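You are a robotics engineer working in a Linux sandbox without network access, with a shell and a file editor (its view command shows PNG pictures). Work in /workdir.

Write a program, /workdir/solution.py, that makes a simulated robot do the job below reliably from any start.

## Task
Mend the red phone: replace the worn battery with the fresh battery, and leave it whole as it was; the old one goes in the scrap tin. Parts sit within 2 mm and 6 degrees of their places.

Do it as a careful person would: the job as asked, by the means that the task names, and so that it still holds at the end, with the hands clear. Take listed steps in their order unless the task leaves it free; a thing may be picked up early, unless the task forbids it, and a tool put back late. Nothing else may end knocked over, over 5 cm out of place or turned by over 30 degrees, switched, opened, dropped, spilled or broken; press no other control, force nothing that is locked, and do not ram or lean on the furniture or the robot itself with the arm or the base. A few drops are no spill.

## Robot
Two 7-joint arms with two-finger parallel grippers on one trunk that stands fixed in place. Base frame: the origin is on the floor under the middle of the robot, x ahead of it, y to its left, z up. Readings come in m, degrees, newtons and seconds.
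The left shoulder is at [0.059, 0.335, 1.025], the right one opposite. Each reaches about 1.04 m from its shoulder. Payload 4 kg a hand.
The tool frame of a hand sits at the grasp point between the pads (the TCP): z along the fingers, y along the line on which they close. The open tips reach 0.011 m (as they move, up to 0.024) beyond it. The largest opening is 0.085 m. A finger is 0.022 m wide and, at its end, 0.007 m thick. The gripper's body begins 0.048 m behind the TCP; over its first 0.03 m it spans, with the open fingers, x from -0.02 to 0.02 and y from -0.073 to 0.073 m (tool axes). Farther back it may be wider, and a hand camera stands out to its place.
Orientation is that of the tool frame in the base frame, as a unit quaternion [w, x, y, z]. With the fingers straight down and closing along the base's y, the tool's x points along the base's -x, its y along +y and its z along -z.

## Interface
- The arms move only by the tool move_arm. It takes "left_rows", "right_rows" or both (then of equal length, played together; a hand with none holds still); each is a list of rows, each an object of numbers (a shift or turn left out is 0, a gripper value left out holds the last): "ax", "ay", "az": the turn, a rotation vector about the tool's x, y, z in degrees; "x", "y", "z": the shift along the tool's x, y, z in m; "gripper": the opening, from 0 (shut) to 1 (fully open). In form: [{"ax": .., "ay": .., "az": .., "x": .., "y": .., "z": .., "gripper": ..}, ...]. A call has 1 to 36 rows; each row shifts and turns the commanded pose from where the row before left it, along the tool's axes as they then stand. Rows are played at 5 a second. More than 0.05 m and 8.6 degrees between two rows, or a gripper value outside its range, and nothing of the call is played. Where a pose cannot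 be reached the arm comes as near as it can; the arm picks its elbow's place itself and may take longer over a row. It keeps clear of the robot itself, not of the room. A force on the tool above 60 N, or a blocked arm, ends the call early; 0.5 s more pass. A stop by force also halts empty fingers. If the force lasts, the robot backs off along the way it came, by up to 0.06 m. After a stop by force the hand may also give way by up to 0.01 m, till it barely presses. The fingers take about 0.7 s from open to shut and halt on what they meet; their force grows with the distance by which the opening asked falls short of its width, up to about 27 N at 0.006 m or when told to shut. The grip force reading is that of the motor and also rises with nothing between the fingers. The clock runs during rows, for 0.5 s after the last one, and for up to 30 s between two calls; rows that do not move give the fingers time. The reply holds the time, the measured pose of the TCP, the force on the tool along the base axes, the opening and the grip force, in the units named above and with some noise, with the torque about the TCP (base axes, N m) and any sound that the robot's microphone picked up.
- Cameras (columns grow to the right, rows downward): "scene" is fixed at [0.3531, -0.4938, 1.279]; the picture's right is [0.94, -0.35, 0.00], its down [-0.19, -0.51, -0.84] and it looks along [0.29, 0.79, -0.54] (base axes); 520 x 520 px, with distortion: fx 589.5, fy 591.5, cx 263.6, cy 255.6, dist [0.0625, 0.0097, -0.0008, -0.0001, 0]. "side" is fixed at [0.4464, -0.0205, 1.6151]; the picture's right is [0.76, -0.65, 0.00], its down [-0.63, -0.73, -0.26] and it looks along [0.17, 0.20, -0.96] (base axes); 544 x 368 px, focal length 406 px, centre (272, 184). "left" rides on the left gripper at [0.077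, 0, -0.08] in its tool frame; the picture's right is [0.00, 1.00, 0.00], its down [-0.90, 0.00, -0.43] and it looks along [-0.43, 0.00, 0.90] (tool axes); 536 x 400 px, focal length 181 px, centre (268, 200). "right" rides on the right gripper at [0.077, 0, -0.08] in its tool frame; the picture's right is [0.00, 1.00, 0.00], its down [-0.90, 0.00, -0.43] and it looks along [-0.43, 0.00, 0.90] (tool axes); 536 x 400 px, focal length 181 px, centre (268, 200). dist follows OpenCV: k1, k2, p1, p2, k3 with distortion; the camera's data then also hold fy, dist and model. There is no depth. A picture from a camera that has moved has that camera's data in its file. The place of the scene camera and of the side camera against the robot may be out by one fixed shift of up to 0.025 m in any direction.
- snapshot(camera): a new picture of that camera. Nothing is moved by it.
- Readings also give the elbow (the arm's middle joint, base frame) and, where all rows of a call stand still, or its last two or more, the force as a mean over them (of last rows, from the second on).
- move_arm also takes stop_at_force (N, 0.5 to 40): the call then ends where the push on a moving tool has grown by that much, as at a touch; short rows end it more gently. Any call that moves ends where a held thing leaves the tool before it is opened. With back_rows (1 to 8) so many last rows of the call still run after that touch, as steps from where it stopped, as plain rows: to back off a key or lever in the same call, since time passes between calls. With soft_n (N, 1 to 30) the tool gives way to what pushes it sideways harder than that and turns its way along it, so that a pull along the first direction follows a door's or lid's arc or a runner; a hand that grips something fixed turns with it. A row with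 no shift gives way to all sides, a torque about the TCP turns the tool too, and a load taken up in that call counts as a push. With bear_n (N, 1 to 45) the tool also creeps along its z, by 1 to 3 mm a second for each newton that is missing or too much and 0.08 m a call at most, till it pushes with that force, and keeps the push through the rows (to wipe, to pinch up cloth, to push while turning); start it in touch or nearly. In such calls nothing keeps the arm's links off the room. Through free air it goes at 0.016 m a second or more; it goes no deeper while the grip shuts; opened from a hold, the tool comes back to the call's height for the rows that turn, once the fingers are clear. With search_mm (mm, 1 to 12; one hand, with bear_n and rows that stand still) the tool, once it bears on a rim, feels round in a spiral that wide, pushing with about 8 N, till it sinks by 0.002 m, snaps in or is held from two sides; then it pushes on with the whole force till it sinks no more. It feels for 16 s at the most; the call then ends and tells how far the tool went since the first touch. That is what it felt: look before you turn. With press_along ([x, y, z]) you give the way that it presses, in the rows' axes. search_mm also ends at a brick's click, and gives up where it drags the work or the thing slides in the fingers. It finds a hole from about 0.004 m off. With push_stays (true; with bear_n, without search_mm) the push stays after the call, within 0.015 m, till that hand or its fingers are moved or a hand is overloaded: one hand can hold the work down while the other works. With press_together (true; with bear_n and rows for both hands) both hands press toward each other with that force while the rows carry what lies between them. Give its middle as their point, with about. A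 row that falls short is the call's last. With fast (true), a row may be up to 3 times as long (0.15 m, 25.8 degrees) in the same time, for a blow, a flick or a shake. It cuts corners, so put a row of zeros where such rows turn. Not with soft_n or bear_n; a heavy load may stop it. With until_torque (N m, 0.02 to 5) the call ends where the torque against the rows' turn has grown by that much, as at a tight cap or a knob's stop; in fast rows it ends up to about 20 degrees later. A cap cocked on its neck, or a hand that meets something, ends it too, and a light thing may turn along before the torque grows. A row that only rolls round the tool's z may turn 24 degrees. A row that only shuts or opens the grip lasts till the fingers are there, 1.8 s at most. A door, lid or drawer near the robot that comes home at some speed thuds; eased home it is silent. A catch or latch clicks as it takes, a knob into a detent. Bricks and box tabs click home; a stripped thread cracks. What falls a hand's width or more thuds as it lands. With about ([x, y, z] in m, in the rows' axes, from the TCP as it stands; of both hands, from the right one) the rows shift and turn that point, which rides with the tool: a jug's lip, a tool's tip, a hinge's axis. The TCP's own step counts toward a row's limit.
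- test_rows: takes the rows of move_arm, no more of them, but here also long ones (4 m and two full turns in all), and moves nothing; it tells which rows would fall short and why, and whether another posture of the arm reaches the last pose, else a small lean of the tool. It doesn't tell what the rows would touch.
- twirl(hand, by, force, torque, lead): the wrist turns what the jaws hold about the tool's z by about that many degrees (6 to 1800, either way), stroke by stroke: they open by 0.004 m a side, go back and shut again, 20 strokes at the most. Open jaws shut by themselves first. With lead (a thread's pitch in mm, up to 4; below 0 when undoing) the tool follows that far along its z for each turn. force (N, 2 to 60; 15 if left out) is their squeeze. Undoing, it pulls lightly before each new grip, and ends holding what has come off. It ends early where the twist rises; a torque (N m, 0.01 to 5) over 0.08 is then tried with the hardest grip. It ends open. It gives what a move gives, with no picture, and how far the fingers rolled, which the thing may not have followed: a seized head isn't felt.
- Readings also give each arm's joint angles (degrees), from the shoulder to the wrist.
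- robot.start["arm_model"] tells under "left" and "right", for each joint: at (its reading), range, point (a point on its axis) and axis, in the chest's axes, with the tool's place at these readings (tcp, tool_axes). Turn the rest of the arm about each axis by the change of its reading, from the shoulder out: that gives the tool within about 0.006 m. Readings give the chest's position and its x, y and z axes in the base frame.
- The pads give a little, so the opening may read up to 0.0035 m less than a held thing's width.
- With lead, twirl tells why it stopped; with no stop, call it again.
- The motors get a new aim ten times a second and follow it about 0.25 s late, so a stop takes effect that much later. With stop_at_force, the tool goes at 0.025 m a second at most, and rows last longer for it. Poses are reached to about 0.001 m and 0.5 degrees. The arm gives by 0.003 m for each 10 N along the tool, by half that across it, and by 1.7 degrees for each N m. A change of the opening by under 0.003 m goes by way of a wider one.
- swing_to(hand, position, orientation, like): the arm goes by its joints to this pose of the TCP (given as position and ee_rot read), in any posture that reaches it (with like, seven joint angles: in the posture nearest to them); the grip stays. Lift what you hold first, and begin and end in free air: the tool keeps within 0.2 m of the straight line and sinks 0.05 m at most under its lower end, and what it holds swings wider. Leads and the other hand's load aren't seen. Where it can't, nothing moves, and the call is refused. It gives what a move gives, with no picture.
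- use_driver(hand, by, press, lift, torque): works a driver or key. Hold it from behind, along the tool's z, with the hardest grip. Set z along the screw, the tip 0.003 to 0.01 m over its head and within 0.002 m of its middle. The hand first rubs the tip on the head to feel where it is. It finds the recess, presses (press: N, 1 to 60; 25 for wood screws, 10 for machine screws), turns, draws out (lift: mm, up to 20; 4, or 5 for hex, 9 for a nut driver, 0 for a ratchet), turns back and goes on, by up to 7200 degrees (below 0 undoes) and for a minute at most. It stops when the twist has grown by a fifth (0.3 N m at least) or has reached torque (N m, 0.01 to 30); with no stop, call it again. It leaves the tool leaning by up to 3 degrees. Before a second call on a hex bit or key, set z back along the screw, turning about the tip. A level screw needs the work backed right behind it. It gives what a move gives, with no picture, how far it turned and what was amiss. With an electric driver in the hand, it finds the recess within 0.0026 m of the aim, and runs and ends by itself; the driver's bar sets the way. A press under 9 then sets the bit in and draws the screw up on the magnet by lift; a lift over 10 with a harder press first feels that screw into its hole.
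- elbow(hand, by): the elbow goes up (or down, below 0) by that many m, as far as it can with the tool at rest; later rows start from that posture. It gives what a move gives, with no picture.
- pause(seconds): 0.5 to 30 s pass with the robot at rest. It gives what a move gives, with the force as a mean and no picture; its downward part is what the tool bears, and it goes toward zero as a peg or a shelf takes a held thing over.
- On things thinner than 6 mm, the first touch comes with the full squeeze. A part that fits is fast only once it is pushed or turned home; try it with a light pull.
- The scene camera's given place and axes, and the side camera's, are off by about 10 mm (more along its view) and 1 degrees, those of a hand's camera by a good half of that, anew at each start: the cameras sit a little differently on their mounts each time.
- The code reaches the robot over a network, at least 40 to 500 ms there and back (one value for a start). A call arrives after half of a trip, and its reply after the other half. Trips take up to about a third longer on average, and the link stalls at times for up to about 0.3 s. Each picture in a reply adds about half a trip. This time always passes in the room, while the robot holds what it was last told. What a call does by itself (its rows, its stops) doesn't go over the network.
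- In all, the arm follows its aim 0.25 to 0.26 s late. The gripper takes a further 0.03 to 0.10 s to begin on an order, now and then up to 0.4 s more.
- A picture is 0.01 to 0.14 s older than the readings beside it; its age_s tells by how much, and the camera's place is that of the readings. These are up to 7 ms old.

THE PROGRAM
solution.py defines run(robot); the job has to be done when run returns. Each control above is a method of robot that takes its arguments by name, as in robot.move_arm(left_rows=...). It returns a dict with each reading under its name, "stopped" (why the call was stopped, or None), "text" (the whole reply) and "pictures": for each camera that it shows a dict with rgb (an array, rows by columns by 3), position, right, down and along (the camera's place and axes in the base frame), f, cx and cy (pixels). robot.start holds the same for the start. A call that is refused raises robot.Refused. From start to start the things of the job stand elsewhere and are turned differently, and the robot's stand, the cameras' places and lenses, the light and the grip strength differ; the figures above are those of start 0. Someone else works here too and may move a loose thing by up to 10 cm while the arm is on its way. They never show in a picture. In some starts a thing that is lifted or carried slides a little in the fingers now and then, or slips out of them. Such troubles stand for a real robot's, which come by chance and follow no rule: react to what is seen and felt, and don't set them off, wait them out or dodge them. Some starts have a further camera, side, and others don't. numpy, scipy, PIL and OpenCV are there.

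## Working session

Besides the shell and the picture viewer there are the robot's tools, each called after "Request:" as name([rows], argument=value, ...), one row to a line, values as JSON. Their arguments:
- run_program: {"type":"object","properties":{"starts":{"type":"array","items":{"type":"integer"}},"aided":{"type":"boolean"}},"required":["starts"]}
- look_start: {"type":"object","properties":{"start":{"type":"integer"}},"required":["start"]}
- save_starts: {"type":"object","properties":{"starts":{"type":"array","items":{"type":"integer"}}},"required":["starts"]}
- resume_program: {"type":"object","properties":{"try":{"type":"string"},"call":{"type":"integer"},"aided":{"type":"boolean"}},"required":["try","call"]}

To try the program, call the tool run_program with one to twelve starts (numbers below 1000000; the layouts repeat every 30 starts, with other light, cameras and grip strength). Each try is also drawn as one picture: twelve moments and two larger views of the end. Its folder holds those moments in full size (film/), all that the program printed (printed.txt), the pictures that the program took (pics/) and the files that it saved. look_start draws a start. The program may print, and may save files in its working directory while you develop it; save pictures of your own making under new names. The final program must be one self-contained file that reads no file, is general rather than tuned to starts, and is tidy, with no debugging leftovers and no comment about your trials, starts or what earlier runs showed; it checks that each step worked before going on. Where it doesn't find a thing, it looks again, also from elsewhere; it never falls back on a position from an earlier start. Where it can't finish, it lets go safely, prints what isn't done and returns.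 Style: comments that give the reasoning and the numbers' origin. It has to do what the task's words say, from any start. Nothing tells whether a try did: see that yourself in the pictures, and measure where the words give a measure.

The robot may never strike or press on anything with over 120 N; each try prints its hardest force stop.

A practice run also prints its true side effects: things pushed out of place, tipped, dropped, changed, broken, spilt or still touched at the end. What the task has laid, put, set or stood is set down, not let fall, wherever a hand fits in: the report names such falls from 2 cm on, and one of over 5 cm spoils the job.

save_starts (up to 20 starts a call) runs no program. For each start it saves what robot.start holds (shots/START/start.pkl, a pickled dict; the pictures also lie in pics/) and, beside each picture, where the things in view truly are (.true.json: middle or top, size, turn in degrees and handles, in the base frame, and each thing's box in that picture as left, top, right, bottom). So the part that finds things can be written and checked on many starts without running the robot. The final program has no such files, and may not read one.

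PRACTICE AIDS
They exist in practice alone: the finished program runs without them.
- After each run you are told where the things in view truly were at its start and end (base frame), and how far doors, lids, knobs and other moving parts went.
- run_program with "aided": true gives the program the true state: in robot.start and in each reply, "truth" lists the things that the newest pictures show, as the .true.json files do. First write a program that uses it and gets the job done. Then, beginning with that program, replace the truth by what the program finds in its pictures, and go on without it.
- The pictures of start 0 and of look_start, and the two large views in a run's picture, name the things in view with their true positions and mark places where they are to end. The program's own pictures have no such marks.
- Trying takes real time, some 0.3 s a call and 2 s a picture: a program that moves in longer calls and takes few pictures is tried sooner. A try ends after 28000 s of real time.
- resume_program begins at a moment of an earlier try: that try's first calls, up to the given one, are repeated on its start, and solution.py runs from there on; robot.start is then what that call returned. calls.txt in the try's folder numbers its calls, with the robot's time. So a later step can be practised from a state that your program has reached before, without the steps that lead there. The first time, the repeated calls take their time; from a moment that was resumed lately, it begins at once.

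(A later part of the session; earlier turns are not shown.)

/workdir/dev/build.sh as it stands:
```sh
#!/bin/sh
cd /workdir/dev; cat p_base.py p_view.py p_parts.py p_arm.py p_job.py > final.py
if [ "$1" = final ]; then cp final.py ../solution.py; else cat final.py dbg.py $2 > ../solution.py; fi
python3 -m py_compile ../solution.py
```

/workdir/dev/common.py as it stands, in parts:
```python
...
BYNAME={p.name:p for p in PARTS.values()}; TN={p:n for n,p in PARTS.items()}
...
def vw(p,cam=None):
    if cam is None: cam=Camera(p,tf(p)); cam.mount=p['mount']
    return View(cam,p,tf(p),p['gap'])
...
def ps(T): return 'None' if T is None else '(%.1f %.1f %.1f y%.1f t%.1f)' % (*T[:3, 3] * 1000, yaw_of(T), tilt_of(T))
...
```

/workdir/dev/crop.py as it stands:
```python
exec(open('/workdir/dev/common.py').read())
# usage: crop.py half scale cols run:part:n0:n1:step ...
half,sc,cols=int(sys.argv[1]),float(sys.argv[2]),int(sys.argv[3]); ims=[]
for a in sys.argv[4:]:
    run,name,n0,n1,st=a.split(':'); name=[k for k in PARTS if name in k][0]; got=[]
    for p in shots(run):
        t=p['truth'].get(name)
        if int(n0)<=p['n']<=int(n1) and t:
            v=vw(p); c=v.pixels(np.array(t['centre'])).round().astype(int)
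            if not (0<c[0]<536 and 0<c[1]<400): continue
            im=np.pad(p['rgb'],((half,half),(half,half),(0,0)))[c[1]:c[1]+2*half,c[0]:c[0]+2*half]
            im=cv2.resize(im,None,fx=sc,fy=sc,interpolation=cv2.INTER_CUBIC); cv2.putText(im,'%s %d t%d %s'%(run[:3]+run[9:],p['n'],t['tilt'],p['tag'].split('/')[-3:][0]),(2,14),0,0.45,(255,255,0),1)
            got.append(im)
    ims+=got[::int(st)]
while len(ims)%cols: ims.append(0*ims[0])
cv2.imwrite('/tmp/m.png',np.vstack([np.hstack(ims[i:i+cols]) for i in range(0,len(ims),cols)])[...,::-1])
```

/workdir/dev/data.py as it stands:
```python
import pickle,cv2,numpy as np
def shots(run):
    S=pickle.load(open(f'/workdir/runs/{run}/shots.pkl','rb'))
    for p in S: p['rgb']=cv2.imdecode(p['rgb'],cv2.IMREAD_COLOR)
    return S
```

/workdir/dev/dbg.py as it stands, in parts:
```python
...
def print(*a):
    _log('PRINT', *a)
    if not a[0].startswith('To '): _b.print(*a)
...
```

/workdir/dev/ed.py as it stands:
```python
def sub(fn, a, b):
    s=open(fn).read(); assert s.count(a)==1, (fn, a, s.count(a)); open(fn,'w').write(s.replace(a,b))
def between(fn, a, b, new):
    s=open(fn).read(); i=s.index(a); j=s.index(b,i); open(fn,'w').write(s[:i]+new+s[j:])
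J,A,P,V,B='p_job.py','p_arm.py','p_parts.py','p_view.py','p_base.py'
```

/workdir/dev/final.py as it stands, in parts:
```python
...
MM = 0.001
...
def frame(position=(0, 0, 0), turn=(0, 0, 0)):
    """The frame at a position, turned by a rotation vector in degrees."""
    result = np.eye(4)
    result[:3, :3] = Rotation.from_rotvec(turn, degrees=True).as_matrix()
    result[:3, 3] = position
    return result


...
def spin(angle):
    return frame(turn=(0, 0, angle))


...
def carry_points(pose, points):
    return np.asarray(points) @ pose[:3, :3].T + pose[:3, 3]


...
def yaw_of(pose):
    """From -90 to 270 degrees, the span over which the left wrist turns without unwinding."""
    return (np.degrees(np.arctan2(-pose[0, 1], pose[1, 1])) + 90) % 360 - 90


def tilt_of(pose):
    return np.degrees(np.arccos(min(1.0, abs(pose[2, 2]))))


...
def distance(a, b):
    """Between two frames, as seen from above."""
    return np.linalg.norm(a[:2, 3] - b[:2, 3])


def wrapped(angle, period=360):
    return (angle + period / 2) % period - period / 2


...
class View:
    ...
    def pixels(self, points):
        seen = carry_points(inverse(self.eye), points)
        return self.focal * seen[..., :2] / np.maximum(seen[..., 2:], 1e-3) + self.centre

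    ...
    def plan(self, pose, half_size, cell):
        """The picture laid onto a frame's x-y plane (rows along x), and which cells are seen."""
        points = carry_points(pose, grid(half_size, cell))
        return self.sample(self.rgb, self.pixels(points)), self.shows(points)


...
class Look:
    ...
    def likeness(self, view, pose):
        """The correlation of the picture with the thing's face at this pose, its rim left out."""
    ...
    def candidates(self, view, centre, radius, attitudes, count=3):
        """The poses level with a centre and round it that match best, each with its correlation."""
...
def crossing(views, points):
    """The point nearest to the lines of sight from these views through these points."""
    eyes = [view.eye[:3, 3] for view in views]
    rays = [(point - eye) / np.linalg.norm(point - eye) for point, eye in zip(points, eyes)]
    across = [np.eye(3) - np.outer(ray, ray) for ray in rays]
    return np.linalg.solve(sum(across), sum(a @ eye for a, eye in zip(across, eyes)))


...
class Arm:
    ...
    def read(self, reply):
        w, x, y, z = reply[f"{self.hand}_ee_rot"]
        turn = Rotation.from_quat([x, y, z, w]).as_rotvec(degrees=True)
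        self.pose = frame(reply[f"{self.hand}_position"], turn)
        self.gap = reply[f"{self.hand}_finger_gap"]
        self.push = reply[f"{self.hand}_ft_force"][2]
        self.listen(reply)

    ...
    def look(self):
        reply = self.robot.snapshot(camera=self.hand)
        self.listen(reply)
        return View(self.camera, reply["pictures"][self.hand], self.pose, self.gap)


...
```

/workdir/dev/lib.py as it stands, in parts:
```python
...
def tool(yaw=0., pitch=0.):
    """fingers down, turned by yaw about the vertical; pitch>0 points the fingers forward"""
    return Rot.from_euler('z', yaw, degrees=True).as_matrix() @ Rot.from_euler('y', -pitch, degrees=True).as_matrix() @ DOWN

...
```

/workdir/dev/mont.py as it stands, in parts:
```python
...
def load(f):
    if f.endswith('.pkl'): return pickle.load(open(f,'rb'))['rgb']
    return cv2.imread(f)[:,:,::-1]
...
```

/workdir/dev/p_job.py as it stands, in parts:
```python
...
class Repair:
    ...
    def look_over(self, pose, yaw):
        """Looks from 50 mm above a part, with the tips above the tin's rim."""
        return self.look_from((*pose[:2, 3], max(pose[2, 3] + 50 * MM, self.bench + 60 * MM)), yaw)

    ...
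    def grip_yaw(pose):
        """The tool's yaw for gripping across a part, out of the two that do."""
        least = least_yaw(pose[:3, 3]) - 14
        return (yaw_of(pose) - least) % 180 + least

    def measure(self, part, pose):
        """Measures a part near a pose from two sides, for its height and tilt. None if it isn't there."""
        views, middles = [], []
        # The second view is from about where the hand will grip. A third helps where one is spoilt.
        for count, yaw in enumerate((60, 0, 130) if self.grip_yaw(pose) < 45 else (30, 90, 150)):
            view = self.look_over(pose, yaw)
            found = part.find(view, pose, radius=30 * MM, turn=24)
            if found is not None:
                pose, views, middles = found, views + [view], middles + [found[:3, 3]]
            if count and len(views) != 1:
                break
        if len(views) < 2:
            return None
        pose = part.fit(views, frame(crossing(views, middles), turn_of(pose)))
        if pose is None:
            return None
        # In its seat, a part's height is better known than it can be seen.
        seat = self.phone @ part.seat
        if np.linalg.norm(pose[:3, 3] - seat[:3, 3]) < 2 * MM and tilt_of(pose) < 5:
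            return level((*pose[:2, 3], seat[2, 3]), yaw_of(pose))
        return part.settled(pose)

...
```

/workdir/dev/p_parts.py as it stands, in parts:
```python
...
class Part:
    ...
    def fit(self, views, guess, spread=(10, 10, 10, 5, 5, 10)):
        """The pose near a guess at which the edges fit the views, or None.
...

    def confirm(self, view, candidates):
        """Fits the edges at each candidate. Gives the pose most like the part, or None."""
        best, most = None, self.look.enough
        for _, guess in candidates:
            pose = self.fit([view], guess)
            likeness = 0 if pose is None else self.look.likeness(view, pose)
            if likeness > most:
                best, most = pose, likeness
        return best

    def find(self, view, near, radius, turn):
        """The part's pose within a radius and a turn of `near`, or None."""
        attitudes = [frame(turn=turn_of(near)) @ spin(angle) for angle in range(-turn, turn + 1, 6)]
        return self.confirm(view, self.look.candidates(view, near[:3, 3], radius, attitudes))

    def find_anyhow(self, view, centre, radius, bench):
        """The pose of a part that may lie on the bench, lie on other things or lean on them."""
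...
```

View /tmp/m.png

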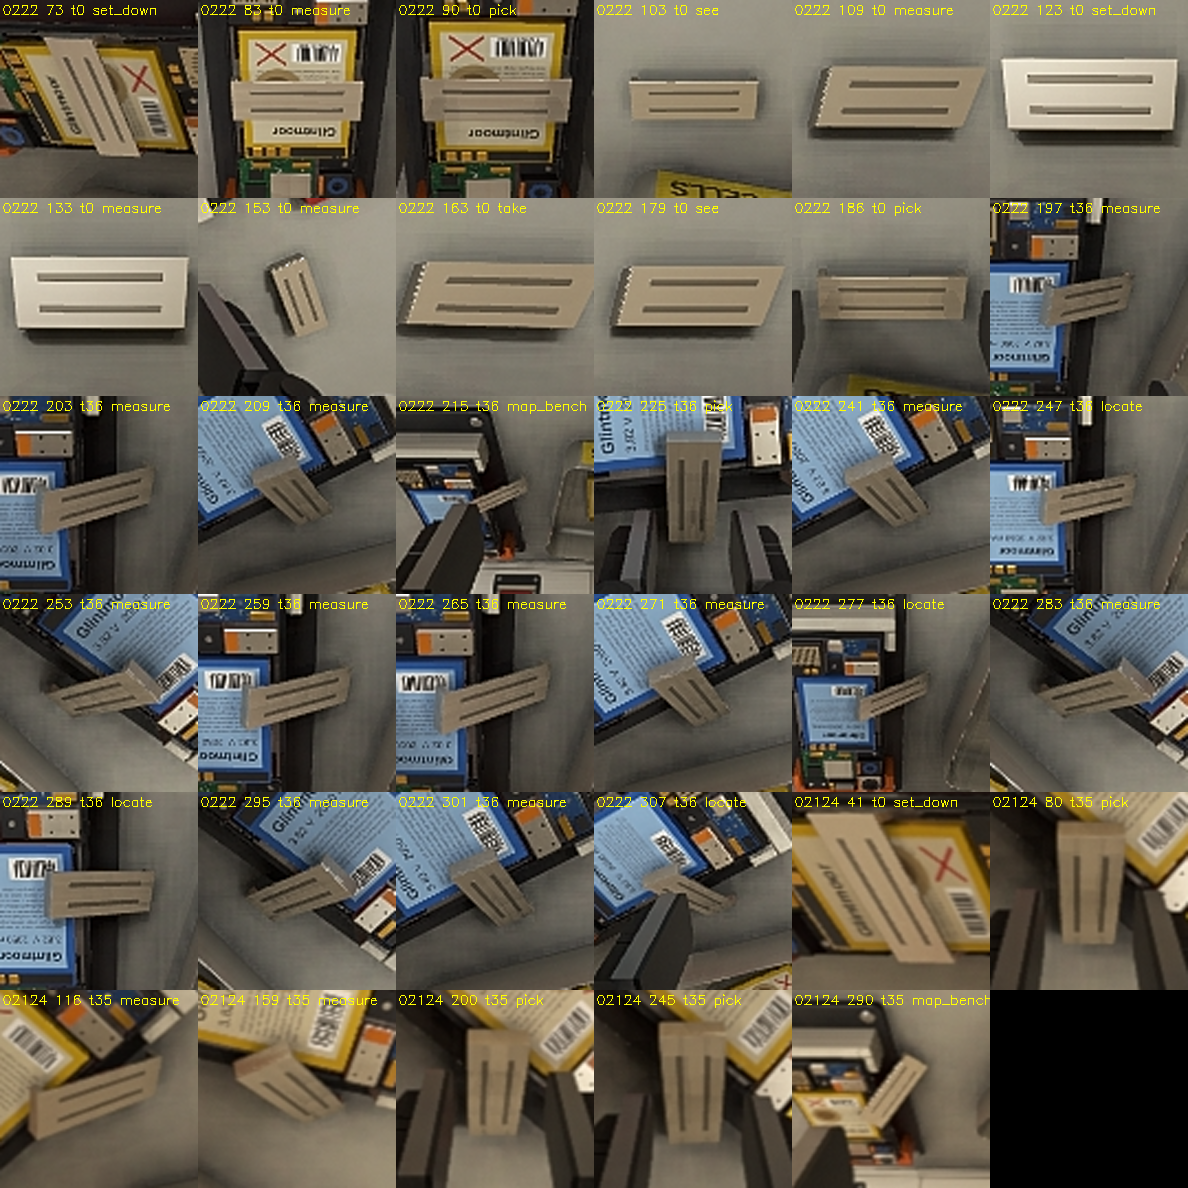

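```bash
cd /workdir/dev && cat > t3.py <<'EOF'
exec(open('/workdir/dev/common.py').read())
from collections import defaultdict
D=pickle.load(open('tilted.pkl','rb')); G=defaultdict(list)
for p in D:
    p['rgb']=cv2.imdecode(p['rgb'],cv2.IMREAD_COLOR); t=p['truth'][TN[BYNAME[p['part']]]]
    if t['tilt']<70: G[p['run'],p['part'],t['tilt']//4,t['yaw']//6,tuple(np.round(np.array(t['centre'])/0.004))].append(p)
out=[]
for k,ps_ in G.items():
    part=BYNAME[k[1]]; t=ps_[0]['truth'][TN[part]]
    V=[vw(p) for p in ps_ if p['gap']>0.08 and 'survey' not in p['tag']][:8]
    if len(V)<2: continue
    best=(0,None)
    for way in range(0,360,15):
        for dy in (-12,-6,0,6,12):
            T=frame(t['centre'])@spin(way)@frame(turn=(t['tilt'],0,0))@spin(-way+t['yaw']+90+dy)@frame((0,0,part.thickness/2-0.001))
            s=np.mean([part.look.likeness(v,T) for v in V[:3]])
            if s>best[0]: best=(s,T)
    T=part.fit(V,best[1])
    if T is None: print('nofit',k); continue
    L=[part.look.likeness(v,T) for v in V]
    inc=[np.degrees(np.arccos(T[:3,2]@(v.eye-T)[:3,3]/np.linalg.norm((v.eye-T)[:3,3]))) for v in V]
    print(k[0],k[1],t['tilt'],ps(T),' '.join('%d:%.2f'%x for x in zip(inc,L)))
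    out.append((k[0],k[1],T,ps_))
pickle.dump(out,open('tilted2.pkl','wb'))
EOF
time python3 t3.py
```

```text
017_start13 back shell 24 (571.1 117.4 758.0 y68.0 t23.7) 16:0.79 35:0.79
018_start14 back shell 17 (602.4 131.0 766.7 y26.3 t17.2) 18:0.68 13:0.67 21:0.73 29:0.70 13:0.73 29:0.69 13:0.74 28:0.70
018_start14 strap 27 (611.7 149.0 771.7 y-4.6 t27.8) 43:0.91 21:0.90 29:0.93 1:0.89 22:0.89 30:0.92 2:0.85
018_start16 back shell 21 (594.9 80.2 763.8 y58.1 t21.4) 42:0.69 21:0.81
019_start14 fresh battery 10 (705.9 85.0 748.1 y2.0 t10.5) 39:0.90 32:0.90
019_start14 strap 36 (649.3 113.6 760.6 y-6.7 t36.3) 23:0.89 50:0.90 21:0.85 48:0.87
019_start14 strap 35 (648.9 112.6 759.3 y0.4 t34.7) 26:0.86 47:0.90
019_start14 strap 34 (647.8 111.8 759.5 y-0.1 t34.5) 23:0.87 44:0.87 24:0.86 45:0.85 24:0.86 45:0.87 24:0.84 45:0.88
019_start14 strap 34 (647.9 111.6 759.2 y-0.1 t35.2) 24:0.87 45:0.87
019_start19 strap 34 (670.4 137.1 758.7 y-1.6 t34.1) 66:0.85 49:0.87 62:0.89 66:0.85 59:0.85 43:0.89
019_start19 strap 35 (670.9 136.1 758.8 y-0.4 t34.5) 52:0.74 43:0.88 52:0.90 43:0.89
019_start19 strap 36 (670.5 135.2 760.5 y0.1 t35.7) 54:0.89 42:0.90 54:0.90 45:0.88
019_start19 strap 35 (671.6 135.7 759.3 y0.2 t35.2) 53:0.71 44:0.60 53:0.90 44:0.88 53:0.90 41:0.85 53:0.91 42:0.89
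019_start19 strap 36 (671.2 135.0 759.6 y0.1 t36.3) 54:0.89 42:0.88 54:0.91 42:0.88 45:0.61
019_start21 worn battery 13 (653.1 172.2 748.2 y3.9 t13.4) 24:0.82 23:0.65 23:0.79 43:0.80 34:0.83 46:0.81 34:0.81
019_start21 worn battery 13 (647.9 193.8 748.1 y2.7 t13.2) 42:0.84 34:0.85
019_start21 worn battery 13 (625.6 176.9 748.5 y3.1 t13.5) 42:0.82 34:0.84
019_start21 worn battery 13 (613.8 197.5 748.6 y3.4 t13.5) 44:0.82 34:0.84
019_start21 worn battery 13 (596.6 178.9 748.1 y3.3 t13.2) 43:0.84 33:0.85
019_start21 worn battery 10 (593.2 169.6 748.8 y1.0 t9.3) 24:0.84 22:0.85
019_start24 fresh battery 11 (640.5 35.7 753.9 y8.9 t10.5) 20:0.95 17:0.96 41:0.95 33:0.96
019_start24 fresh battery 10 (634.2 36.3 753.4 y8.6 t9.3) 40:0.96 33:0.96
019_start24 fresh battery 9 (622.5 34.8 753.0 y8.5 t9.1) 38:0.95 33:0.95
019_start25 back shell 9 (631.3 97.2 774.3 y26.5 t9.1) 23:0.72 22:0.72
019_start25 fresh battery 9 (676.9 45.0 753.2 y-2.4 t9.4) 22:0.86 27:0.87 39:0.85 31:0.85
019_start25 fresh battery 9 (675.2 45.1 753.1 y0.5 t9.5) 43:0.86 32:0.85
019_start25 fresh battery 9 (674.3 44.6 752.9 y1.7 t9.2) 43:0.85 32:0.84 43:0.85 32:0.81 44:0.51 33:0.46
019_start25 fresh battery 10 (668.6 41.7 753.2 y2.0 t10.4) 44:0.87 32:0.83
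019_start25 fresh battery 11 (662.2 39.1 753.7 y1.6 t11.2) 43:0.87 32:0.85
019_start25 fresh battery 11 (658.2 36.8 753.9 y-3.4 t11.3) 44:0.85 32:0.85
019_start25 fresh battery 11 (655.5 34.7 754.4 y-7.2 t11.3) 44:0.86 31:0.84
019_start25 fresh battery 10 (653.1 34.3 754.1 y-12.2 t10.4) 44:0.87 30:0.85
019_start25 fresh battery 10 (652.7 33.8 754.3 y-14.9 t9.9) 43:0.85 29:0.84 33:0.62
019_start26 worn battery 10 (679.1 203.8 747.3 y2.4 t10.1) 26:0.87 21:0.87 38:0.83 31:0.88
020_start111 fresh battery 31 (665.3 48.4 755.1 y-2.4 t31.0) 26:0.95 50:0.93 14:0.93 42:0.93
021_start14 back shell 9 (627.3 144.0 773.0 y30.6 t9.6) 21:0.76 20:0.74
021_start14 back shell 24 (565.6 141.1 759.2 y66.8 t29.6) 18:0.74 45:0.69 18:0.61 43:0.51
021_start14 back shell 24 (568.9 139.0 757.8 y69.4 t25.5) 18:0.76 38:0.75
021_start14 back shell 24 (569.8 138.4 758.2 y70.5 t24.8) 18:0.75 37:0.75
021_start14 strap 34 (658.1 111.3 758.9 y9.9 t34.1) 16:0.88 50:0.87 24:0.85 52:0.91
021_start14 strap 34 (658.6 112.7 758.7 y12.5 t33.9) 17:0.88 44:0.90 13:0.81 42:0.88
021_start19 fresh battery 40 (650.5 57.6 759.8 y-6.6 t40.0) 32:0.91 63:0.85 25:0.85 53:0.87
021_start19 fresh battery 31 (652.4 52.4 758.3 y5.1 t30.9) 22:0.84 39:0.83 48:0.84 15:0.88 41:0.84
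021_start19 fresh battery 9 (581.3 155.9 748.1 y78.3 t9.6) 16:0.93 30:0.93
021_start21 back shell 24 (561.9 100.2 759.0 y67.7 t29.7) 20:0.69 48:0.59
021_start21 back shell 24 (565.3 98.4 757.5 y67.7 t25.3) 18:0.73 39:0.75
021_start21 back shell 24 (566.7 97.8 757.5 y67.7 t25.5) 18:0.73 40:0.73
021_start21 back shell 24 (569.9 96.7 757.4 y70.0 t24.4) 18:0.74 37:0.71 18:0.74 38:0.77 18:0.75 38:0.68
021_start21 strap 35 (669.9 136.1 758.5 y1.2 t34.5) 61:0.86 42:0.82 68:0.80 62:0.87 64:0.82 45:0.86 64:0.90 47:0.84
021_start22 worn battery 9 (675.4 155.7 747.7 y1.9 t9.3) 19:0.91 24:0.89 38:0.88 32:0.92
021_start22 worn battery 13 (579.8 107.5 749.8 y-89.7 t12.9) 11:0.92 7:0.92 21:0.91 33:0.90
021_start22 worn battery 11 (579.6 54.8 751.4 y-42.8 t9.7) 22:0.90 29:0.91 22:0.93 23:0.90 18:0.77 23:0.82
021_start22 worn battery 10 (587.0 22.8 749.5 y204.5 t9.9) 9:0.92 28:0.88 21:0.93 29:0.90
021_start22 fresh battery 28 (670.8 50.3 758.0 y1.9 t27.2) 25:0.96 49:0.93 13:0.96 39:0.96
021_start24 strap 35 (650.3 139.4 759.8 y43.8 t35.0) 23:0.92 29:0.92 27:0.93 54:0.90 65:0.90 28:0.92 27:0.93 53:0.91
021_start25 worn battery 29 (682.4 150.9 755.5 y9.0 t29.2) 44:0.82 31:0.82 59:0.80 43:0.82
021_start25 worn battery 12 (664.3 175.4 748.0 y9.8 t12.9) 15:0.83 37:0.73 21:0.82 34:0.84
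021_start25 worn battery 11 (663.4 173.7 747.8 y8.7 t11.1) 30:0.81 32:0.79 22:0.83 33:0.81
021_start25 worn battery 42 (649.5 180.7 757.7 y7.2 t42.8) 40:0.82 65:0.75 24:0.80 52:0.77
021_start27 back shell 24 (627.6 169.6 757.8 y64.4 t26.6) 20:0.77 14:0.77 15:0.78 41:0.75 18:0.75 40:0.72
021_start27 fresh battery 42 (706.4 107.8 758.4 y-1.6 t41.7) 33:0.93 59:0.91 29:0.94 22:0.93 60:0.92 22:0.94 52:0.92
022_start14 strap 38 (650.8 114.7 759.9 y0.3 t37.6) 24:0.87 46:0.87 45:0.87 16:0.90 47:0.89
022_start2 strap 36 (660.2 136.1 759.2 y-6.3 t35.6) 68:0.84 54:0.86 53:0.88 62:0.89 47:0.89 61:0.87 69:0.83 65:0.87
022_start21 back shell 13 (572.0 114.5 763.0 y-5.1 t13.6) 34:0.68 20:0.78
022_start24 fresh battery 18 (631.2 32.3 752.6 y6.9 t18.5) 25:0.94 12:0.95 12:0.95 46:0.95 33:0.96
022_start24 fresh battery 9 (631.2 37.0 753.7 y7.8 t9.0) 26:0.96 29:0.95 29:0.95 39:0.95 31:0.95
022_start28 strap 34 (688.1 190.1 759.1 y-1.9 t34.5) 51:0.87 37:0.90 37:0.86 65:0.79 45:0.92 66:0.88 52:0.90 62:0.90
022_start28 strap 36 (688.5 188.3 759.7 y-1.3 t36.1) 64:0.89 44:0.92 68:0.86 41:0.91 68:0.89 46:0.93 68:0.86 61:0.87
022_start28 fresh battery 31 (715.0 102.9 759.2 y1.1 t31.1) 28:0.94 55:0.92 54:0.93 18:0.92 46:0.92
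022_start3 strap 36 (685.3 236.9 758.3 y7.7 t35.8) 69:0.81 52:0.83 52:0.87 63:0.91 40:0.88
022_start3 back shell 28 (630.6 157.8 762.4 y0.6 t27.9) 18:0.73 44:0.72 44:0.73 13:0.76 39:0.71
022_start3 back shell 21 (598.5 138.6 758.5 y0.5 t22.7) 14:0.75 36:0.75
022_start3 back shell 13 (577.3 159.9 760.6 y24.4 t13.2) 16:0.72 20:0.70
022_start3 back shell 28 (631.5 151.4 762.3 y3.6 t28.1) 20:0.73 47:0.71 47:0.73 13:0.78 41:0.65
real	1m11.329s
user	1m4.229s
sys	0m6.958s
```

```bash
cd /workdir/dev && cat > t4.py <<'EOF'
exec(open('/workdir/dev/common.py').read())
from multiprocessing import Pool
cv2.setNumThreads(1)
D=pickle.load(open('tilted2.pkl','rb'))
cases=[]
for run,name,T,S in D:
    if tilt_of(T)<20: continue
    S=[p for p in S if p['gap']>0.08 and 'survey' not in p['tag'] and ('search' in p['tag'] or 'measure' in p['tag'])]
    seen=[]
    for p in S:
        v=vw(p)
        if distance(v.tool,T)<0.1 and v.plan(T,BYNAME[name].half_size,0.002)[1].mean()>0.85 and not any(np.abs(v.tool-t).max()<0.004 for t in seen):
            seen.append(v.tool); cases.append((run,name,T,p))
def judge(pose,T,v):
    if pose is None: return '-'
    if np.linalg.norm(v.pixels(pose[:3,3])-v.pixels(T[:3,3]))>8: return 'X'
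    return 'ok' if np.degrees(np.arccos(pose[:3,2]@T[:3,2]))<15 else 'tilt'
def one(c):
    run,name,T,p=c; part=BYNAME[name]; v=vw(p); bench=p['bench']; res=[]
    flat=[spin(a) for a in range(0,part.period,6)]
    leaning=[spin(w)@frame(turn=(t,0,0))@spin(a) for t in (22,42) for w in range(0,360,45) for a in range(0,part.period,10)]
    for att,hs in ((flat,(0,13,27)),(leaning,(13,))):
        t0=time.time(); cs=[np.array([*v.tool[:2,3],bench+part.thickness+h*MM]) for h in hs]
        pose=part.confirm(v,chain(*(part.look.candidates(v,at,0.11,att) for at in cs)))
        res.append((judge(pose,T,v),0 if pose is None else part.look.likeness(v,pose),time.time()-t0))
    inc=np.degrees(np.arccos(T[:3,2]@(v.eye-T)[:3,3]/np.linalg.norm((v.eye-T)[:3,3])))
    return run,name,p['n'],inc,res,part.look.likeness(v,T)
if __name__=='__main__':
    print(len(cases)); cases=cases[::2]
    R=Pool(2).map(one,cases)
    from collections import Counter
    for name in BYNAME:
        r=[x for x in R if x[1]==name]
        print(name,'now',Counter(x[4][0][0] if x[4][0][0]!='-' else x[4][1][0] for x in r),'best',Counter(max(x[4],key=lambda y:y[1])[0] for x in r),'t',np.mean([[y[2] for y in x[4]] for x in r],axis=0))
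    for x in R:
        if x[4][0][0] not in ('-','ok') or max(x[4],key=lambda y:y[1])[0]!='ok': print(x[:3],'inc %d true %.2f'%(x[3],x[5]),[(a,round(float(b),2)) for a,b,_ in x[4]])
EOF
OMP_NUM_THREADS=1 timeout 570 python3 t4.py
```

```text
225
```

```bash
cd /workdir/dev && sed -i "s/cases=cases\[::2\]/cases=[c for c in cases if c[1]=='strap'][::3]; print(len(cases))/; s/if name in BYNAME//" t4.py && sed -i "s/    for name in BYNAME:/    for name in ['strap']:/" t4.py && OMP_NUM_THREADS=1 timeout 570 python3 t4.py
```

```text
225
51
strap now Counter({'tilt': 40, 'ok': 7, '-': 3, 'X': 1}) best Counter({'tilt': 26, 'ok': 22, '-': 3}) t [2.678 6.151]
('018_start14', 'strap', 188) inc 21 true 0.90 [('tilt', 0.86), ('tilt', 0.8)]
('019_start14', 'strap', 411) inc 26 true 0.86 [('tilt', 0.83), ('tilt', 0.71)]
('019_start14', 'strap', 427) inc 44 true 0.87 [('tilt', 0.77), ('tilt', 0.65)]
('019_start14', 'strap', 467) inc 24 true 0.86 [('tilt', 0.83), ('tilt', 0.7)]
('019_start14', 'strap', 524) inc 24 true 0.79 [('tilt', 0.83), ('tilt', 0.73)]
('019_start19', 'strap', 292) inc 52 true 0.74 [('tilt', 0.64), ('ok', 0.91)]
('019_start19', 'strap', 308) inc 43 true 0.89 [('tilt', 0.73), ('tilt', 0.61)]
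('019_start19', 'strap', 362) inc 54 true 0.90 [('X', 0.68), ('tilt', 0.78)]
('019_start19', 'strap', 336) inc 44 true 0.60 [('tilt', 0.76), ('tilt', 0.71)]
('019_start19', 'strap', 406) inc 41 true 0.85 [('tilt', 0.79), ('ok', 0.9)]
('019_start19', 'strap', 350) inc 42 true 0.88 [('tilt', 0.79), ('tilt', 0.7)]
('021_start14', 'strap', 149) inc 16 true 0.88 [('tilt', 0.86), ('tilt', 0.88)]
('021_start14', 'strap', 155) inc 52 true 0.91 [('-', 0.0), ('-', 0.0)]
('021_start14', 'strap', 183) inc 13 true 0.81 [('tilt', 0.86), ('tilt', 0.84)]
('021_start21', 'strap', 157) inc 42 true 0.82 [('tilt', 0.79), ('tilt', 0.69)]
('021_start21', 'strap', 163) inc 64 true 0.82 [('tilt', 0.65), ('ok', 0.79)]
('021_start21', 'strap', 178) inc 47 true 0.84 [('tilt', 0.81), ('ok', 0.89)]
('021_start24', 'strap', 71) inc 27 true 0.93 [('tilt', 0.87), ('tilt', 0.88)]
('021_start24', 'strap', 86) inc 28 true 0.92 [('tilt', 0.88), ('tilt', 0.85)]
('021_start24', 'strap', 101) inc 65 true 0.90 [('-', 0.0), ('-', 0.0)]
('021_start24', 'strap', 116) inc 50 true 0.91 [('tilt', 0.74), ('-', 0.0)]
('021_start24', 'strap', 141) inc 27 true 0.92 [('tilt', 0.87), ('tilt', 0.89)]
('021_start24', 'strap', 163) inc 27 true 0.93 [('tilt', 0.87), ('ok', 0.91)]
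('021_start24', 'strap', 206) inc 51 true 0.92 [('tilt', 0.79), ('-', 0.0)]
('021_start24', 'strap', 284) inc 28 true 0.88 [('tilt', 0.88), ('tilt', 0.85)]
('022_start14', 'strap', 70) inc 46 true 0.87 [('tilt', 0.79), ('tilt', 0.74)]
('022_start14', 'strap', 76) inc 47 true 0.89 [('tilt', 0.76), ('-', 0.0)]
('022_start2', 'strap', 199) inc 53 true 0.88 [('tilt', 0.69), ('ok', 0.88)]
('022_start2', 'strap', 205) inc 61 true 0.87 [('tilt', 0.71), ('ok', 0.86)]
('022_start2', 'strap', 211) inc 48 true 0.88 [('tilt', 0.77), ('ok', 0.86)]
('022_start2', 'strap', 243) inc 48 true 0.41 [('tilt', 0.77), ('ok', 0.87)]
('022_start2', 'strap', 249) inc 65 true 0.11 [('-', 0.0), ('tilt', 0.69)]
('022_start2', 'strap', 259) inc 48 true 0.18 [('tilt', 0.78), ('ok', 0.87)]
('022_start2', 'strap', 265) inc 50 true 0.36 [('tilt', 0.78), ('tilt', 0.67)]
('022_start2', 'strap', 271) inc 65 true 0.02 [('-', 0.0), ('tilt', 0.68)]
('022_start2', 'strap', 279) inc 66 true 0.10 [('-', 0.0), ('-', 0.0)]
('022_start2', 'strap', 289) inc 38 true 0.19 [('tilt', 0.69), ('-', 0.0)]
('022_start2', 'strap', 295) inc 58 true 0.25 [('tilt', 0.66), ('ok', 0.88)]
('022_start2', 'strap', 303) inc 46 true 0.21 [('tilt', 0.79), ('ok', 0.87)]
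('022_start28', 'strap', 70) inc 51 true 0.87 [('tilt', 0.68), ('ok', 0.89)]
('022_start28', 'strap', 82) inc 52 true 0.90 [('tilt', 0.69), ('ok', 0.9)]
('022_start28', 'strap', 122) inc 41 true 0.91 [('tilt', 0.75), ('-', 0.0)]
('022_start28', 'strap', 134) inc 43 true 0.92 [('tilt', 0.82), ('-', 0.0)]
('022_start3', 'strap', 170) inc 63 true 0.91 [('tilt', 0.65), ('ok', 0.8)]
```

```bash
cd /workdir/dev && cat > t5.py <<'EOF'
exec(open('/workdir/dev/common.py').read())
from multiprocessing import Pool
cv2.setNumThreads(1)
D=pickle.load(open('tilted2.pkl','rb'))
cases=[]
for run,name,T,S in D:
    if tilt_of(T)<20: continue
    S=[p for p in S if p['gap']>0.08 and p['tag'].endswith('measure/look_over/look_from') or p['tag'].endswith('measure/look_from')]
    done=[]
    for a,b in zip(S,S[1:]):
        va,vb=vw(a),vw(b)
        if b['n']-a['n']<=3 and max(distance(va.tool,T),distance(vb.tool,T))<0.035 and abs(yaw_of(va.tool)-yaw_of(vb.tool))>30 and min(BYNAME[name].look.likeness(v,T) for v in (va,vb))>0.65:
            key=(round(yaw_of(va.tool)/10),round(yaw_of(vb.tool)/10))
            if done.count(key)<2: done.append(key); cases.append((run,name,T,a,b))
def anyhow(part,view,centre,radius,bench):
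    flat=[spin(a) for a in range(0,part.period,6)]
    leaning=[spin(w)@frame(turn=(t,0,0))@spin(a) for t in (22,42) for w in range(0,360,45) for a in range(0,part.period,10)]
    return part.confirm(view,chain(*(part.look.candidates(view,np.array([*centre[:2],bench+part.thickness+h*MM]),radius,att) for att,hs in ((flat,(0,13,27)),(leaning,(13,))) for h in hs)))
def tri(part,views,poses):
    corners=part.corners(frame(),0)[::2]
    poses=[pose@spin(part.period*round(wrapped(yaw_of(poses[0])-yaw_of(pose))/part.period)) for pose in poses]
    pts=np.array([crossing(views,seen) for seen in zip(*(carry_points(pose,corners) for pose in poses))])
    turn=Rotation.align_vectors(pts-pts.mean(axis=0),corners)[0]
    return frame(pts.mean(axis=0),turn.as_rotvec(degrees=True))
def judge(pose,T):
    if pose is None: return '-'
    return 'ok' if np.linalg.norm((pose-T)[:3,3])<0.002 and np.degrees(np.arccos(min(1,pose[:3,2]@T[:3,2])))<4 else 'BAD'
def one(c):
    run,name,T,a,b=c; part=BYNAME[name]; V=[vw(a),vw(b)]; t0=time.time()
    P=[part.find_anyhow(v,v.tool[:3,3],0.04,a['bench']) for v in V]
    if any(p is None for p in P): return run,name,a['n'],'none',[p is None for p in P]
    like=lambda p: 0 if p is None else min(part.look.likeness(v,p) for v in V)
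    g=tri(part,V,P); r1=part.fit(V,g)
    P2=[part.find(v,g,0.015,12) for v in V]; P2=[q if q is not None else p for p,q in zip(P,P2)]
    g2=tri(part,V,P2); r2=part.fit(V,g2)
    r3=part.fit(V,g); r3=r3 if r3 is None else part.fit(V,r3)
    return run,name,a['n'],'tilts %d %d -> %d -> %d (%d)'%(tilt_of(P[0]),tilt_of(P[1]),tilt_of(g),tilt_of(g2),tilt_of(T)),[(judge(r,T),round(float(like(r)),2)) for r in (r1,r2,r3)],round(time.time()-t0,1)
if __name__=='__main__':
    print(len(cases))
    for x in Pool(2).imap(one,cases): print(x,flush=True)
EOF
OMP_NUM_THREADS=1 timeout 570 python3 t5.py
```

```text
58
('019_start14', 'strap', 397, 'tilts 13 2 -> 37 -> 37 (36)', [('ok', 0.86), ('ok', 0.86), ('ok', 0.86)], 4.0)
('019_start14', 'strap', 411, 'tilts 11 3 -> 31 -> 38 (34)', [('ok', 0.86), ('ok', 0.86), ('ok', 0.86)], 4.2)
('019_start14', 'strap', 425, 'tilts 13 3 -> 37 -> 38 (34)', [('ok', 0.86), ('ok', 0.86), ('ok', 0.86)], 4.0)
('019_start14', 'strap', 439, 'tilts 13 3 -> 37 -> 37 (34)', [('ok', 0.85), ('ok', 0.85), ('ok', 0.85)], 4.1)
('019_start14', 'strap', 453, 'tilts 13 4 -> 33 -> 36 (35)', [('ok', 0.86), ('ok', 0.87), ('ok', 0.87)], 3.8)
('019_start19', 'strap', 278, 'tilts 13 4 -> 16 -> 28 (34)', [('ok', 0.88), ('ok', 0.78), ('ok', 0.88)], 4.1)
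('019_start19', 'strap', 292, 'tilts 7 4 -> 22 -> 31 (34)', [('ok', 0.88), ('ok', 0.89), ('ok', 0.88)], 4.1)
('019_start19', 'strap', 306, 'tilts 6 4 -> 19 -> 36 (34)', [('ok', 0.89), ('ok', 0.89), ('ok', 0.89)], 4.1)
('019_start19', 'strap', 320, 'tilts 8 5 -> 16 -> 26 (35)', [('ok', 0.88), ('ok', 0.88), ('ok', 0.89)], 4.3)
('019_start19', 'strap', 362, 'tilts 12 4 -> 23 -> 32 (35)', [('ok', 0.88), ('ok', 0.89), ('ok', 0.89)], 4.0)
('019_start19', 'strap', 390, 'tilts 12 4 -> 23 -> 33 (35)', [('ok', 0.89), ('ok', 0.89), ('ok', 0.89)], 4.3)
('019_start19', 'strap', 404, 'tilts 7 3 -> 17 -> 37 (35)', [('ok', 0.87), ('BAD', 0.69), ('ok', 0.89)], 4.1)
('019_start19', 'strap', 348, 'tilts 13 4 -> 22 -> 18 (36)', [('ok', 0.9), ('ok', 0.9), ('ok', 0.9)], 3.8)
('019_start19', 'strap', 376, 'tilts 6 3 -> 17 -> 37 (36)', [('ok', 0.89), ('ok', 0.9), ('ok', 0.9)], 4.2)
('020_start111', 'fresh battery', 246, 'tilts 12 29 -> 33 -> 31 (31)', [('ok', 0.93), ('ok', 0.93), ('ok', 0.93)], 3.7)
('021_start14', 'back shell', 65, 'tilts 19 26 -> 28 -> 28 (29)', [('ok', 0.69), ('ok', 0.69), ('ok', 0.69)], 3.6)
('021_start14', 'back shell', 93, 'tilts 23 24 -> 24 -> 25 (25)', [('ok', 0.75), ('ok', 0.75), ('ok', 0.75)], 3.7)
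('021_start14', 'back shell', 107, 'tilts 23 23 -> 24 -> 25 (24)', [('ok', 0.75), ('ok', 0.74), ('ok', 0.75)], 3.7)
('021_start14', 'strap', 153, 'none', [False, True])
('021_start14', 'strap', 183, 'tilts 12 4 -> 33 -> 37 (33)', [('ok', 0.87), ('ok', 0.87), ('ok', 0.88)], 3.9)
('021_start19', 'fresh battery', 199, 'tilts 39 39 -> 39 -> 39 (40)', [('ok', 0.85), ('ok', 0.85), ('ok', 0.85)], 11.0)
('021_start19', 'fresh battery', 217, 'tilts 3 27 -> 40 -> 31 (30)', [('ok', 0.83), ('ok', 0.83), ('ok', 0.83)], 3.7)
('021_start19', 'fresh battery', 223, 'tilts 10 29 -> 33 -> 31 (30)', [('ok', 0.84), ('ok', 0.84), ('ok', 0.84)], 3.7)
('021_start21', 'back shell', 57, 'tilts 22 23 -> 23 -> 24 (25)', [('ok', 0.73), ('ok', 0.73), ('ok', 0.73)], 3.4)
('021_start21', 'back shell', 71, 'tilts 22 23 -> 23 -> 24 (25)', [('ok', 0.73), ('ok', 0.73), ('ok', 0.73)], 3.6)
('021_start21', 'back shell', 85, 'tilts 22 23 -> 23 -> 24 (24)', [('ok', 0.74), ('ok', 0.74), ('ok', 0.74)], 3.3)
('021_start21', 'back shell', 99, 'tilts 22 22 -> 23 -> 24 (24)', [('ok', 0.74), ('ok', 0.74), ('ok', 0.74)], 3.5)
('021_start21', 'strap', 163, 'tilts 6 4 -> 7 -> 17 (34)', [('BAD', 0.76), ('ok', 0.8), ('BAD', 0.78)], 3.8)
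('021_start21', 'strap', 176, 'tilts 26 4 -> 29 -> 32 (34)', [('ok', 0.87), ('ok', 0.86), ('ok', 0.87)], 6.3)
('021_start22', 'fresh battery', 474, 'tilts 12 25 -> 29 -> 27 (27)', [('ok', 0.96), ('ok', 0.96), ('ok', 0.96)], 3.5)
('021_start24', 'strap', 71, 'tilts 8 2 -> 33 -> 41 (34)', [('ok', 0.91), ('ok', 0.91), ('ok', 0.92)], 3.6)
('021_start24', 'strap', 88, 'tilts 9 2 -> 33 -> 41 (34)', [('ok', 0.92), ('ok', 0.92), ('ok', 0.92)], 3.9)
('021_start24', 'strap', 101, 'tilts 38 5 -> 37 -> 35 (34)', [('ok', 0.91), ('ok', 0.91), ('ok', 0.91)], 6.2)
('021_start24', 'strap', 114, 'tilts 29 6 -> 35 -> 42 (34)', [('ok', 0.88), ('ok', 0.88), ('ok', 0.88)], 6.6)
('021_start24', 'strap', 141, 'tilts 12 4 -> 31 -> 37 (34)', [('ok', 0.92), ('ok', 0.91), ('ok', 0.92)], 3.9)
('021_start24', 'strap', 204, 'tilts 39 3 -> 38 -> 35 (34)', [('ok', 0.91), ('ok', 0.91), ('ok', 0.91)], 6.6)
('021_start25', 'worn battery', 113, 'tilts 28 27 -> 28 -> 28 (29)', [('ok', 0.8), ('ok', 0.8), ('ok', 0.8)], 10.8)
('021_start25', 'worn battery', 475, 'tilts 41 43 -> 43 -> 43 (42)', [('ok', 0.79), ('ok', 0.79), ('ok', 0.79)], 11.5)
('021_start27', 'back shell', 47, 'tilts 22 24 -> 25 -> 25 (26)', [('ok', 0.75), ('ok', 0.75), ('ok', 0.75)], 3.5)
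('021_start27', 'back shell', 61, 'tilts 23 20 -> 23 -> 25 (26)', [('ok', 0.75), ('ok', 0.75), ('ok', 0.75)], 3.6)
('021_start27', 'fresh battery', 161, 'none', [True, False])
('022_start14', 'strap', 74, 'tilts 13 3 -> 37 -> 40 (37)', [('ok', 0.88), ('ok', 0.89), ('ok', 0.89)], 4.0)
('022_start2', 'strap', 201, 'tilts 40 3 -> 38 -> 34 (35)', [('ok', 0.88), ('ok', 0.88), ('ok', 0.89)], 6.1)
('022_start2', 'strap', 203, 'tilts 3 1 -> 34 -> 35 (35)', [('ok', 0.88), ('ok', 0.88), ('ok', 0.88)], 3.9)
('022_start2', 'strap', 209, 'tilts 39 4 -> 38 -> 33 (35)', [('ok', 0.87), ('ok', 0.87), ('ok', 0.87)], 5.9)
('022_start2', 'strap', 211, 'tilts 4 5 -> 33 -> 34 (35)', [('ok', 0.87), ('ok', 0.88), ('ok', 0.88)], 3.9)
('022_start28', 'strap', 70, 'tilts 1 6 -> 4 -> 10 (34)', [('ok', 0.89), ('BAD', 0.6), ('ok', 0.89)], 3.9)
('022_start28', 'strap', 76, 'tilts 26 4 -> 28 -> 32 (34)', [('BAD', 0.7), ('BAD', 0.71), ('BAD', 0.71)], 6.1)
('022_start28', 'strap', 78, 'tilts 4 26 -> 31 -> 34 (34)', [('ok', 0.89), ('ok', 0.89), ('ok', 0.89)], 6.2)
('022_start28', 'strap', 116, 'tilts 29 3 -> 29 -> 37 (36)', [('ok', 0.88), ('ok', 0.88), ('ok', 0.88)], 5.8)
('022_start28', 'strap', 118, 'tilts 3 22 -> 32 -> 36 (36)', [('ok', 0.86), ('ok', 0.86), ('ok', 0.86)], 6.2)
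('022_start28', 'strap', 124, 'tilts 28 4 -> 29 -> 37 (36)', [('BAD', 0.4), ('ok', 0.89), ('BAD', 0.4)], 4.9)
('022_start28', 'strap', 126, 'tilts 4 25 -> 33 -> 36 (36)', [('ok', 0.86), ('ok', 0.86), ('ok', 0.86)], 6.3)
('022_start28', 'fresh battery', 216, 'tilts 7 30 -> 24 -> 31 (31)', [('ok', 0.92), ('ok', 0.92), ('ok', 0.92)], 2.9)
('022_start3', 'strap', 170, 'tilts 5 5 -> 6 -> 9 (35)', [('BAD', 0.32), ('ok', 0.9), ('BAD', 0.35)], 3.9)
('022_start3', 'back shell', 274, 'tilts 24 24 -> 26 -> 26 (27)', [('ok', 0.71), ('ok', 0.71), ('ok', 0.71)], 3.7)
('022_start3', 'back shell', 292, 'tilts 17 19 -> 20 -> 22 (22)', [('ok', 0.75), ('ok', 0.75), ('ok', 0.75)], 3.5)
('022_start3', 'back shell', 383, 'tilts 25 17 -> 25 -> 28 (28)', [('ok', 0.71), ('ok', 0.71), ('ok', 0.71)], 3.4)
```

```bash
cd /workdir/dev && python3 - <<'EOF'
from ed import *
sub(P,'''    def confirm(self, view, candidates):''','''    def triangulate(self, views, poses):
        """One pose from those found in several views, or None. A single view hardly tells a tilt."""
        corners, first = self.corners(frame(), 0)[::2], yaw_of(poses[0])
        alike = [pose @ spin(self.period * round((first - yaw_of(pose)) / self.period)) for pose in poses]
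        points = np.array([crossing(views, seen) for seen in zip(*(carry_points(pose, corners) for pose in alike))])
        turn = Rotation.align_vectors(points - points.mean(axis=0), corners)[0]
        pose = self.fit(views, frame(points.mean(axis=0), turn.as_rotvec(degrees=True)))
        if pose is None or np.mean([self.look.likeness(view, pose) for view in views]) < self.look.enough:
            return None
        return pose

    def confirm(self, view, candidates):''')
between(J,'    def measure(self, part, pose):','        # In its seat, a part','''    def measure(self, part, near):
        """Measures a part near a pose from several sides. None if it isn't there."""
        views, poses, pose = [], [], None
        # The second view is from about where the hand will grip; the third is from the left.
        first, second, last = (60, 0, 130) if self.grip_yaw(near) < 45 else (30, 90, 150)
        for count, (yaw, aside) in enumerate(((first, 0), (second, 0), (0, 70 * MM), (last, 0))):
            view = self.look_over(frame((0, aside, 0)) @ near, yaw)
            found = part.find(view, near, radius=30 * MM, turn=24)
            if found is None:
                found = part.find_anyhow(view, near[:3, 3], 40 * MM, self.bench)
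            if found is not None:
                views, poses = views + [view], poses + [found]
                pose = part.triangulate(views, poses) if len(views) > 1 else None
                near = found if pose is None else pose
            # Two views do for a level part, three for one that leans.
            if (count and not views) or (pose is not None and (tilt_of(pose) < 5 or len(views) > 2)):
                break
        if pose is None:
            return None
''')
EOF
./build.sh dev; python3 crop.py 45 2.4 6 022_start28:fresh:230:270:3 022_start14:worn:125:160:3 018_start18:strap:60:900:2 019_start22:strap:250:900:3 021_start14:strap:200:900:3 021_start21:strap:200:900:3; python3 - <<'EOF'
import pickle
D=pickle.load(open('/workdir/dev/tilted.pkl','rb'))
from collections import defaultdict
G=defaultdict(list)
for p in D:
    for n,t in p['truth'].items():
        if t.get('tilt',0)>100 and n in ('battery strap','worn battery','fresh battery'): G[p['run'],n,t['tilt'],t['yaw'],tuple(t['centre'])].append(p['n'])
for k,v in G.items(): print(k,v)
EOF
```

```text
('018_start18', 'battery strap', 180, -5.0, (0.656, 0.161, 0.743)) [71, 73, 75, 77, 79, 81, 83, 85, 87, 89, 91, 93, 95, 97]
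('019_start22', 'battery strap', 158, 96.0, (0.649, 0.03, 0.753)) [69, 71, 73, 75, 77, 79, 81, 83, 85, 87, 89, 91, 93, 95]
('021_start14', 'battery strap', 146, -112.0, (0.644, 0.106, 0.758)) [291, 293, 295, 297, 299, 301, 303, 305, 307, 309, 311, 313, 315, 317]
('021_start21', 'battery strap', 180, 168.0, (0.677, 0.179, 0.743)) [205, 207, 209, 211, 213, 215, 217, 219, 221, 223, 225, 227, 229, 231]
('022_start14', 'worn battery', 127, 88.0, (0.664, 0.209, 0.759)) [130, 132, 134, 136, 138, 140, 142, 144, 146, 148, 150, 152, 154, 156, 158, 160]
('022_start28', 'fresh battery', 180, 65.0, (0.671, 0.223, 0.748)) [238, 240, 242, 244, 246, 248, 250, 252, 254, 256, 258, 260, 262, 264, 266]
```

```bash
cd /workdir/dev && python3 crop.py 45 2.2 6 022_start28:fresh:238:266:3 022_start14:worn:130:160:3 018_start18:strap:71:97:2 019_start22:strap:69:95:3 021_start14:strap:291:317:3 021_start21:strap:205:231:2
```

```text
(no output)
```

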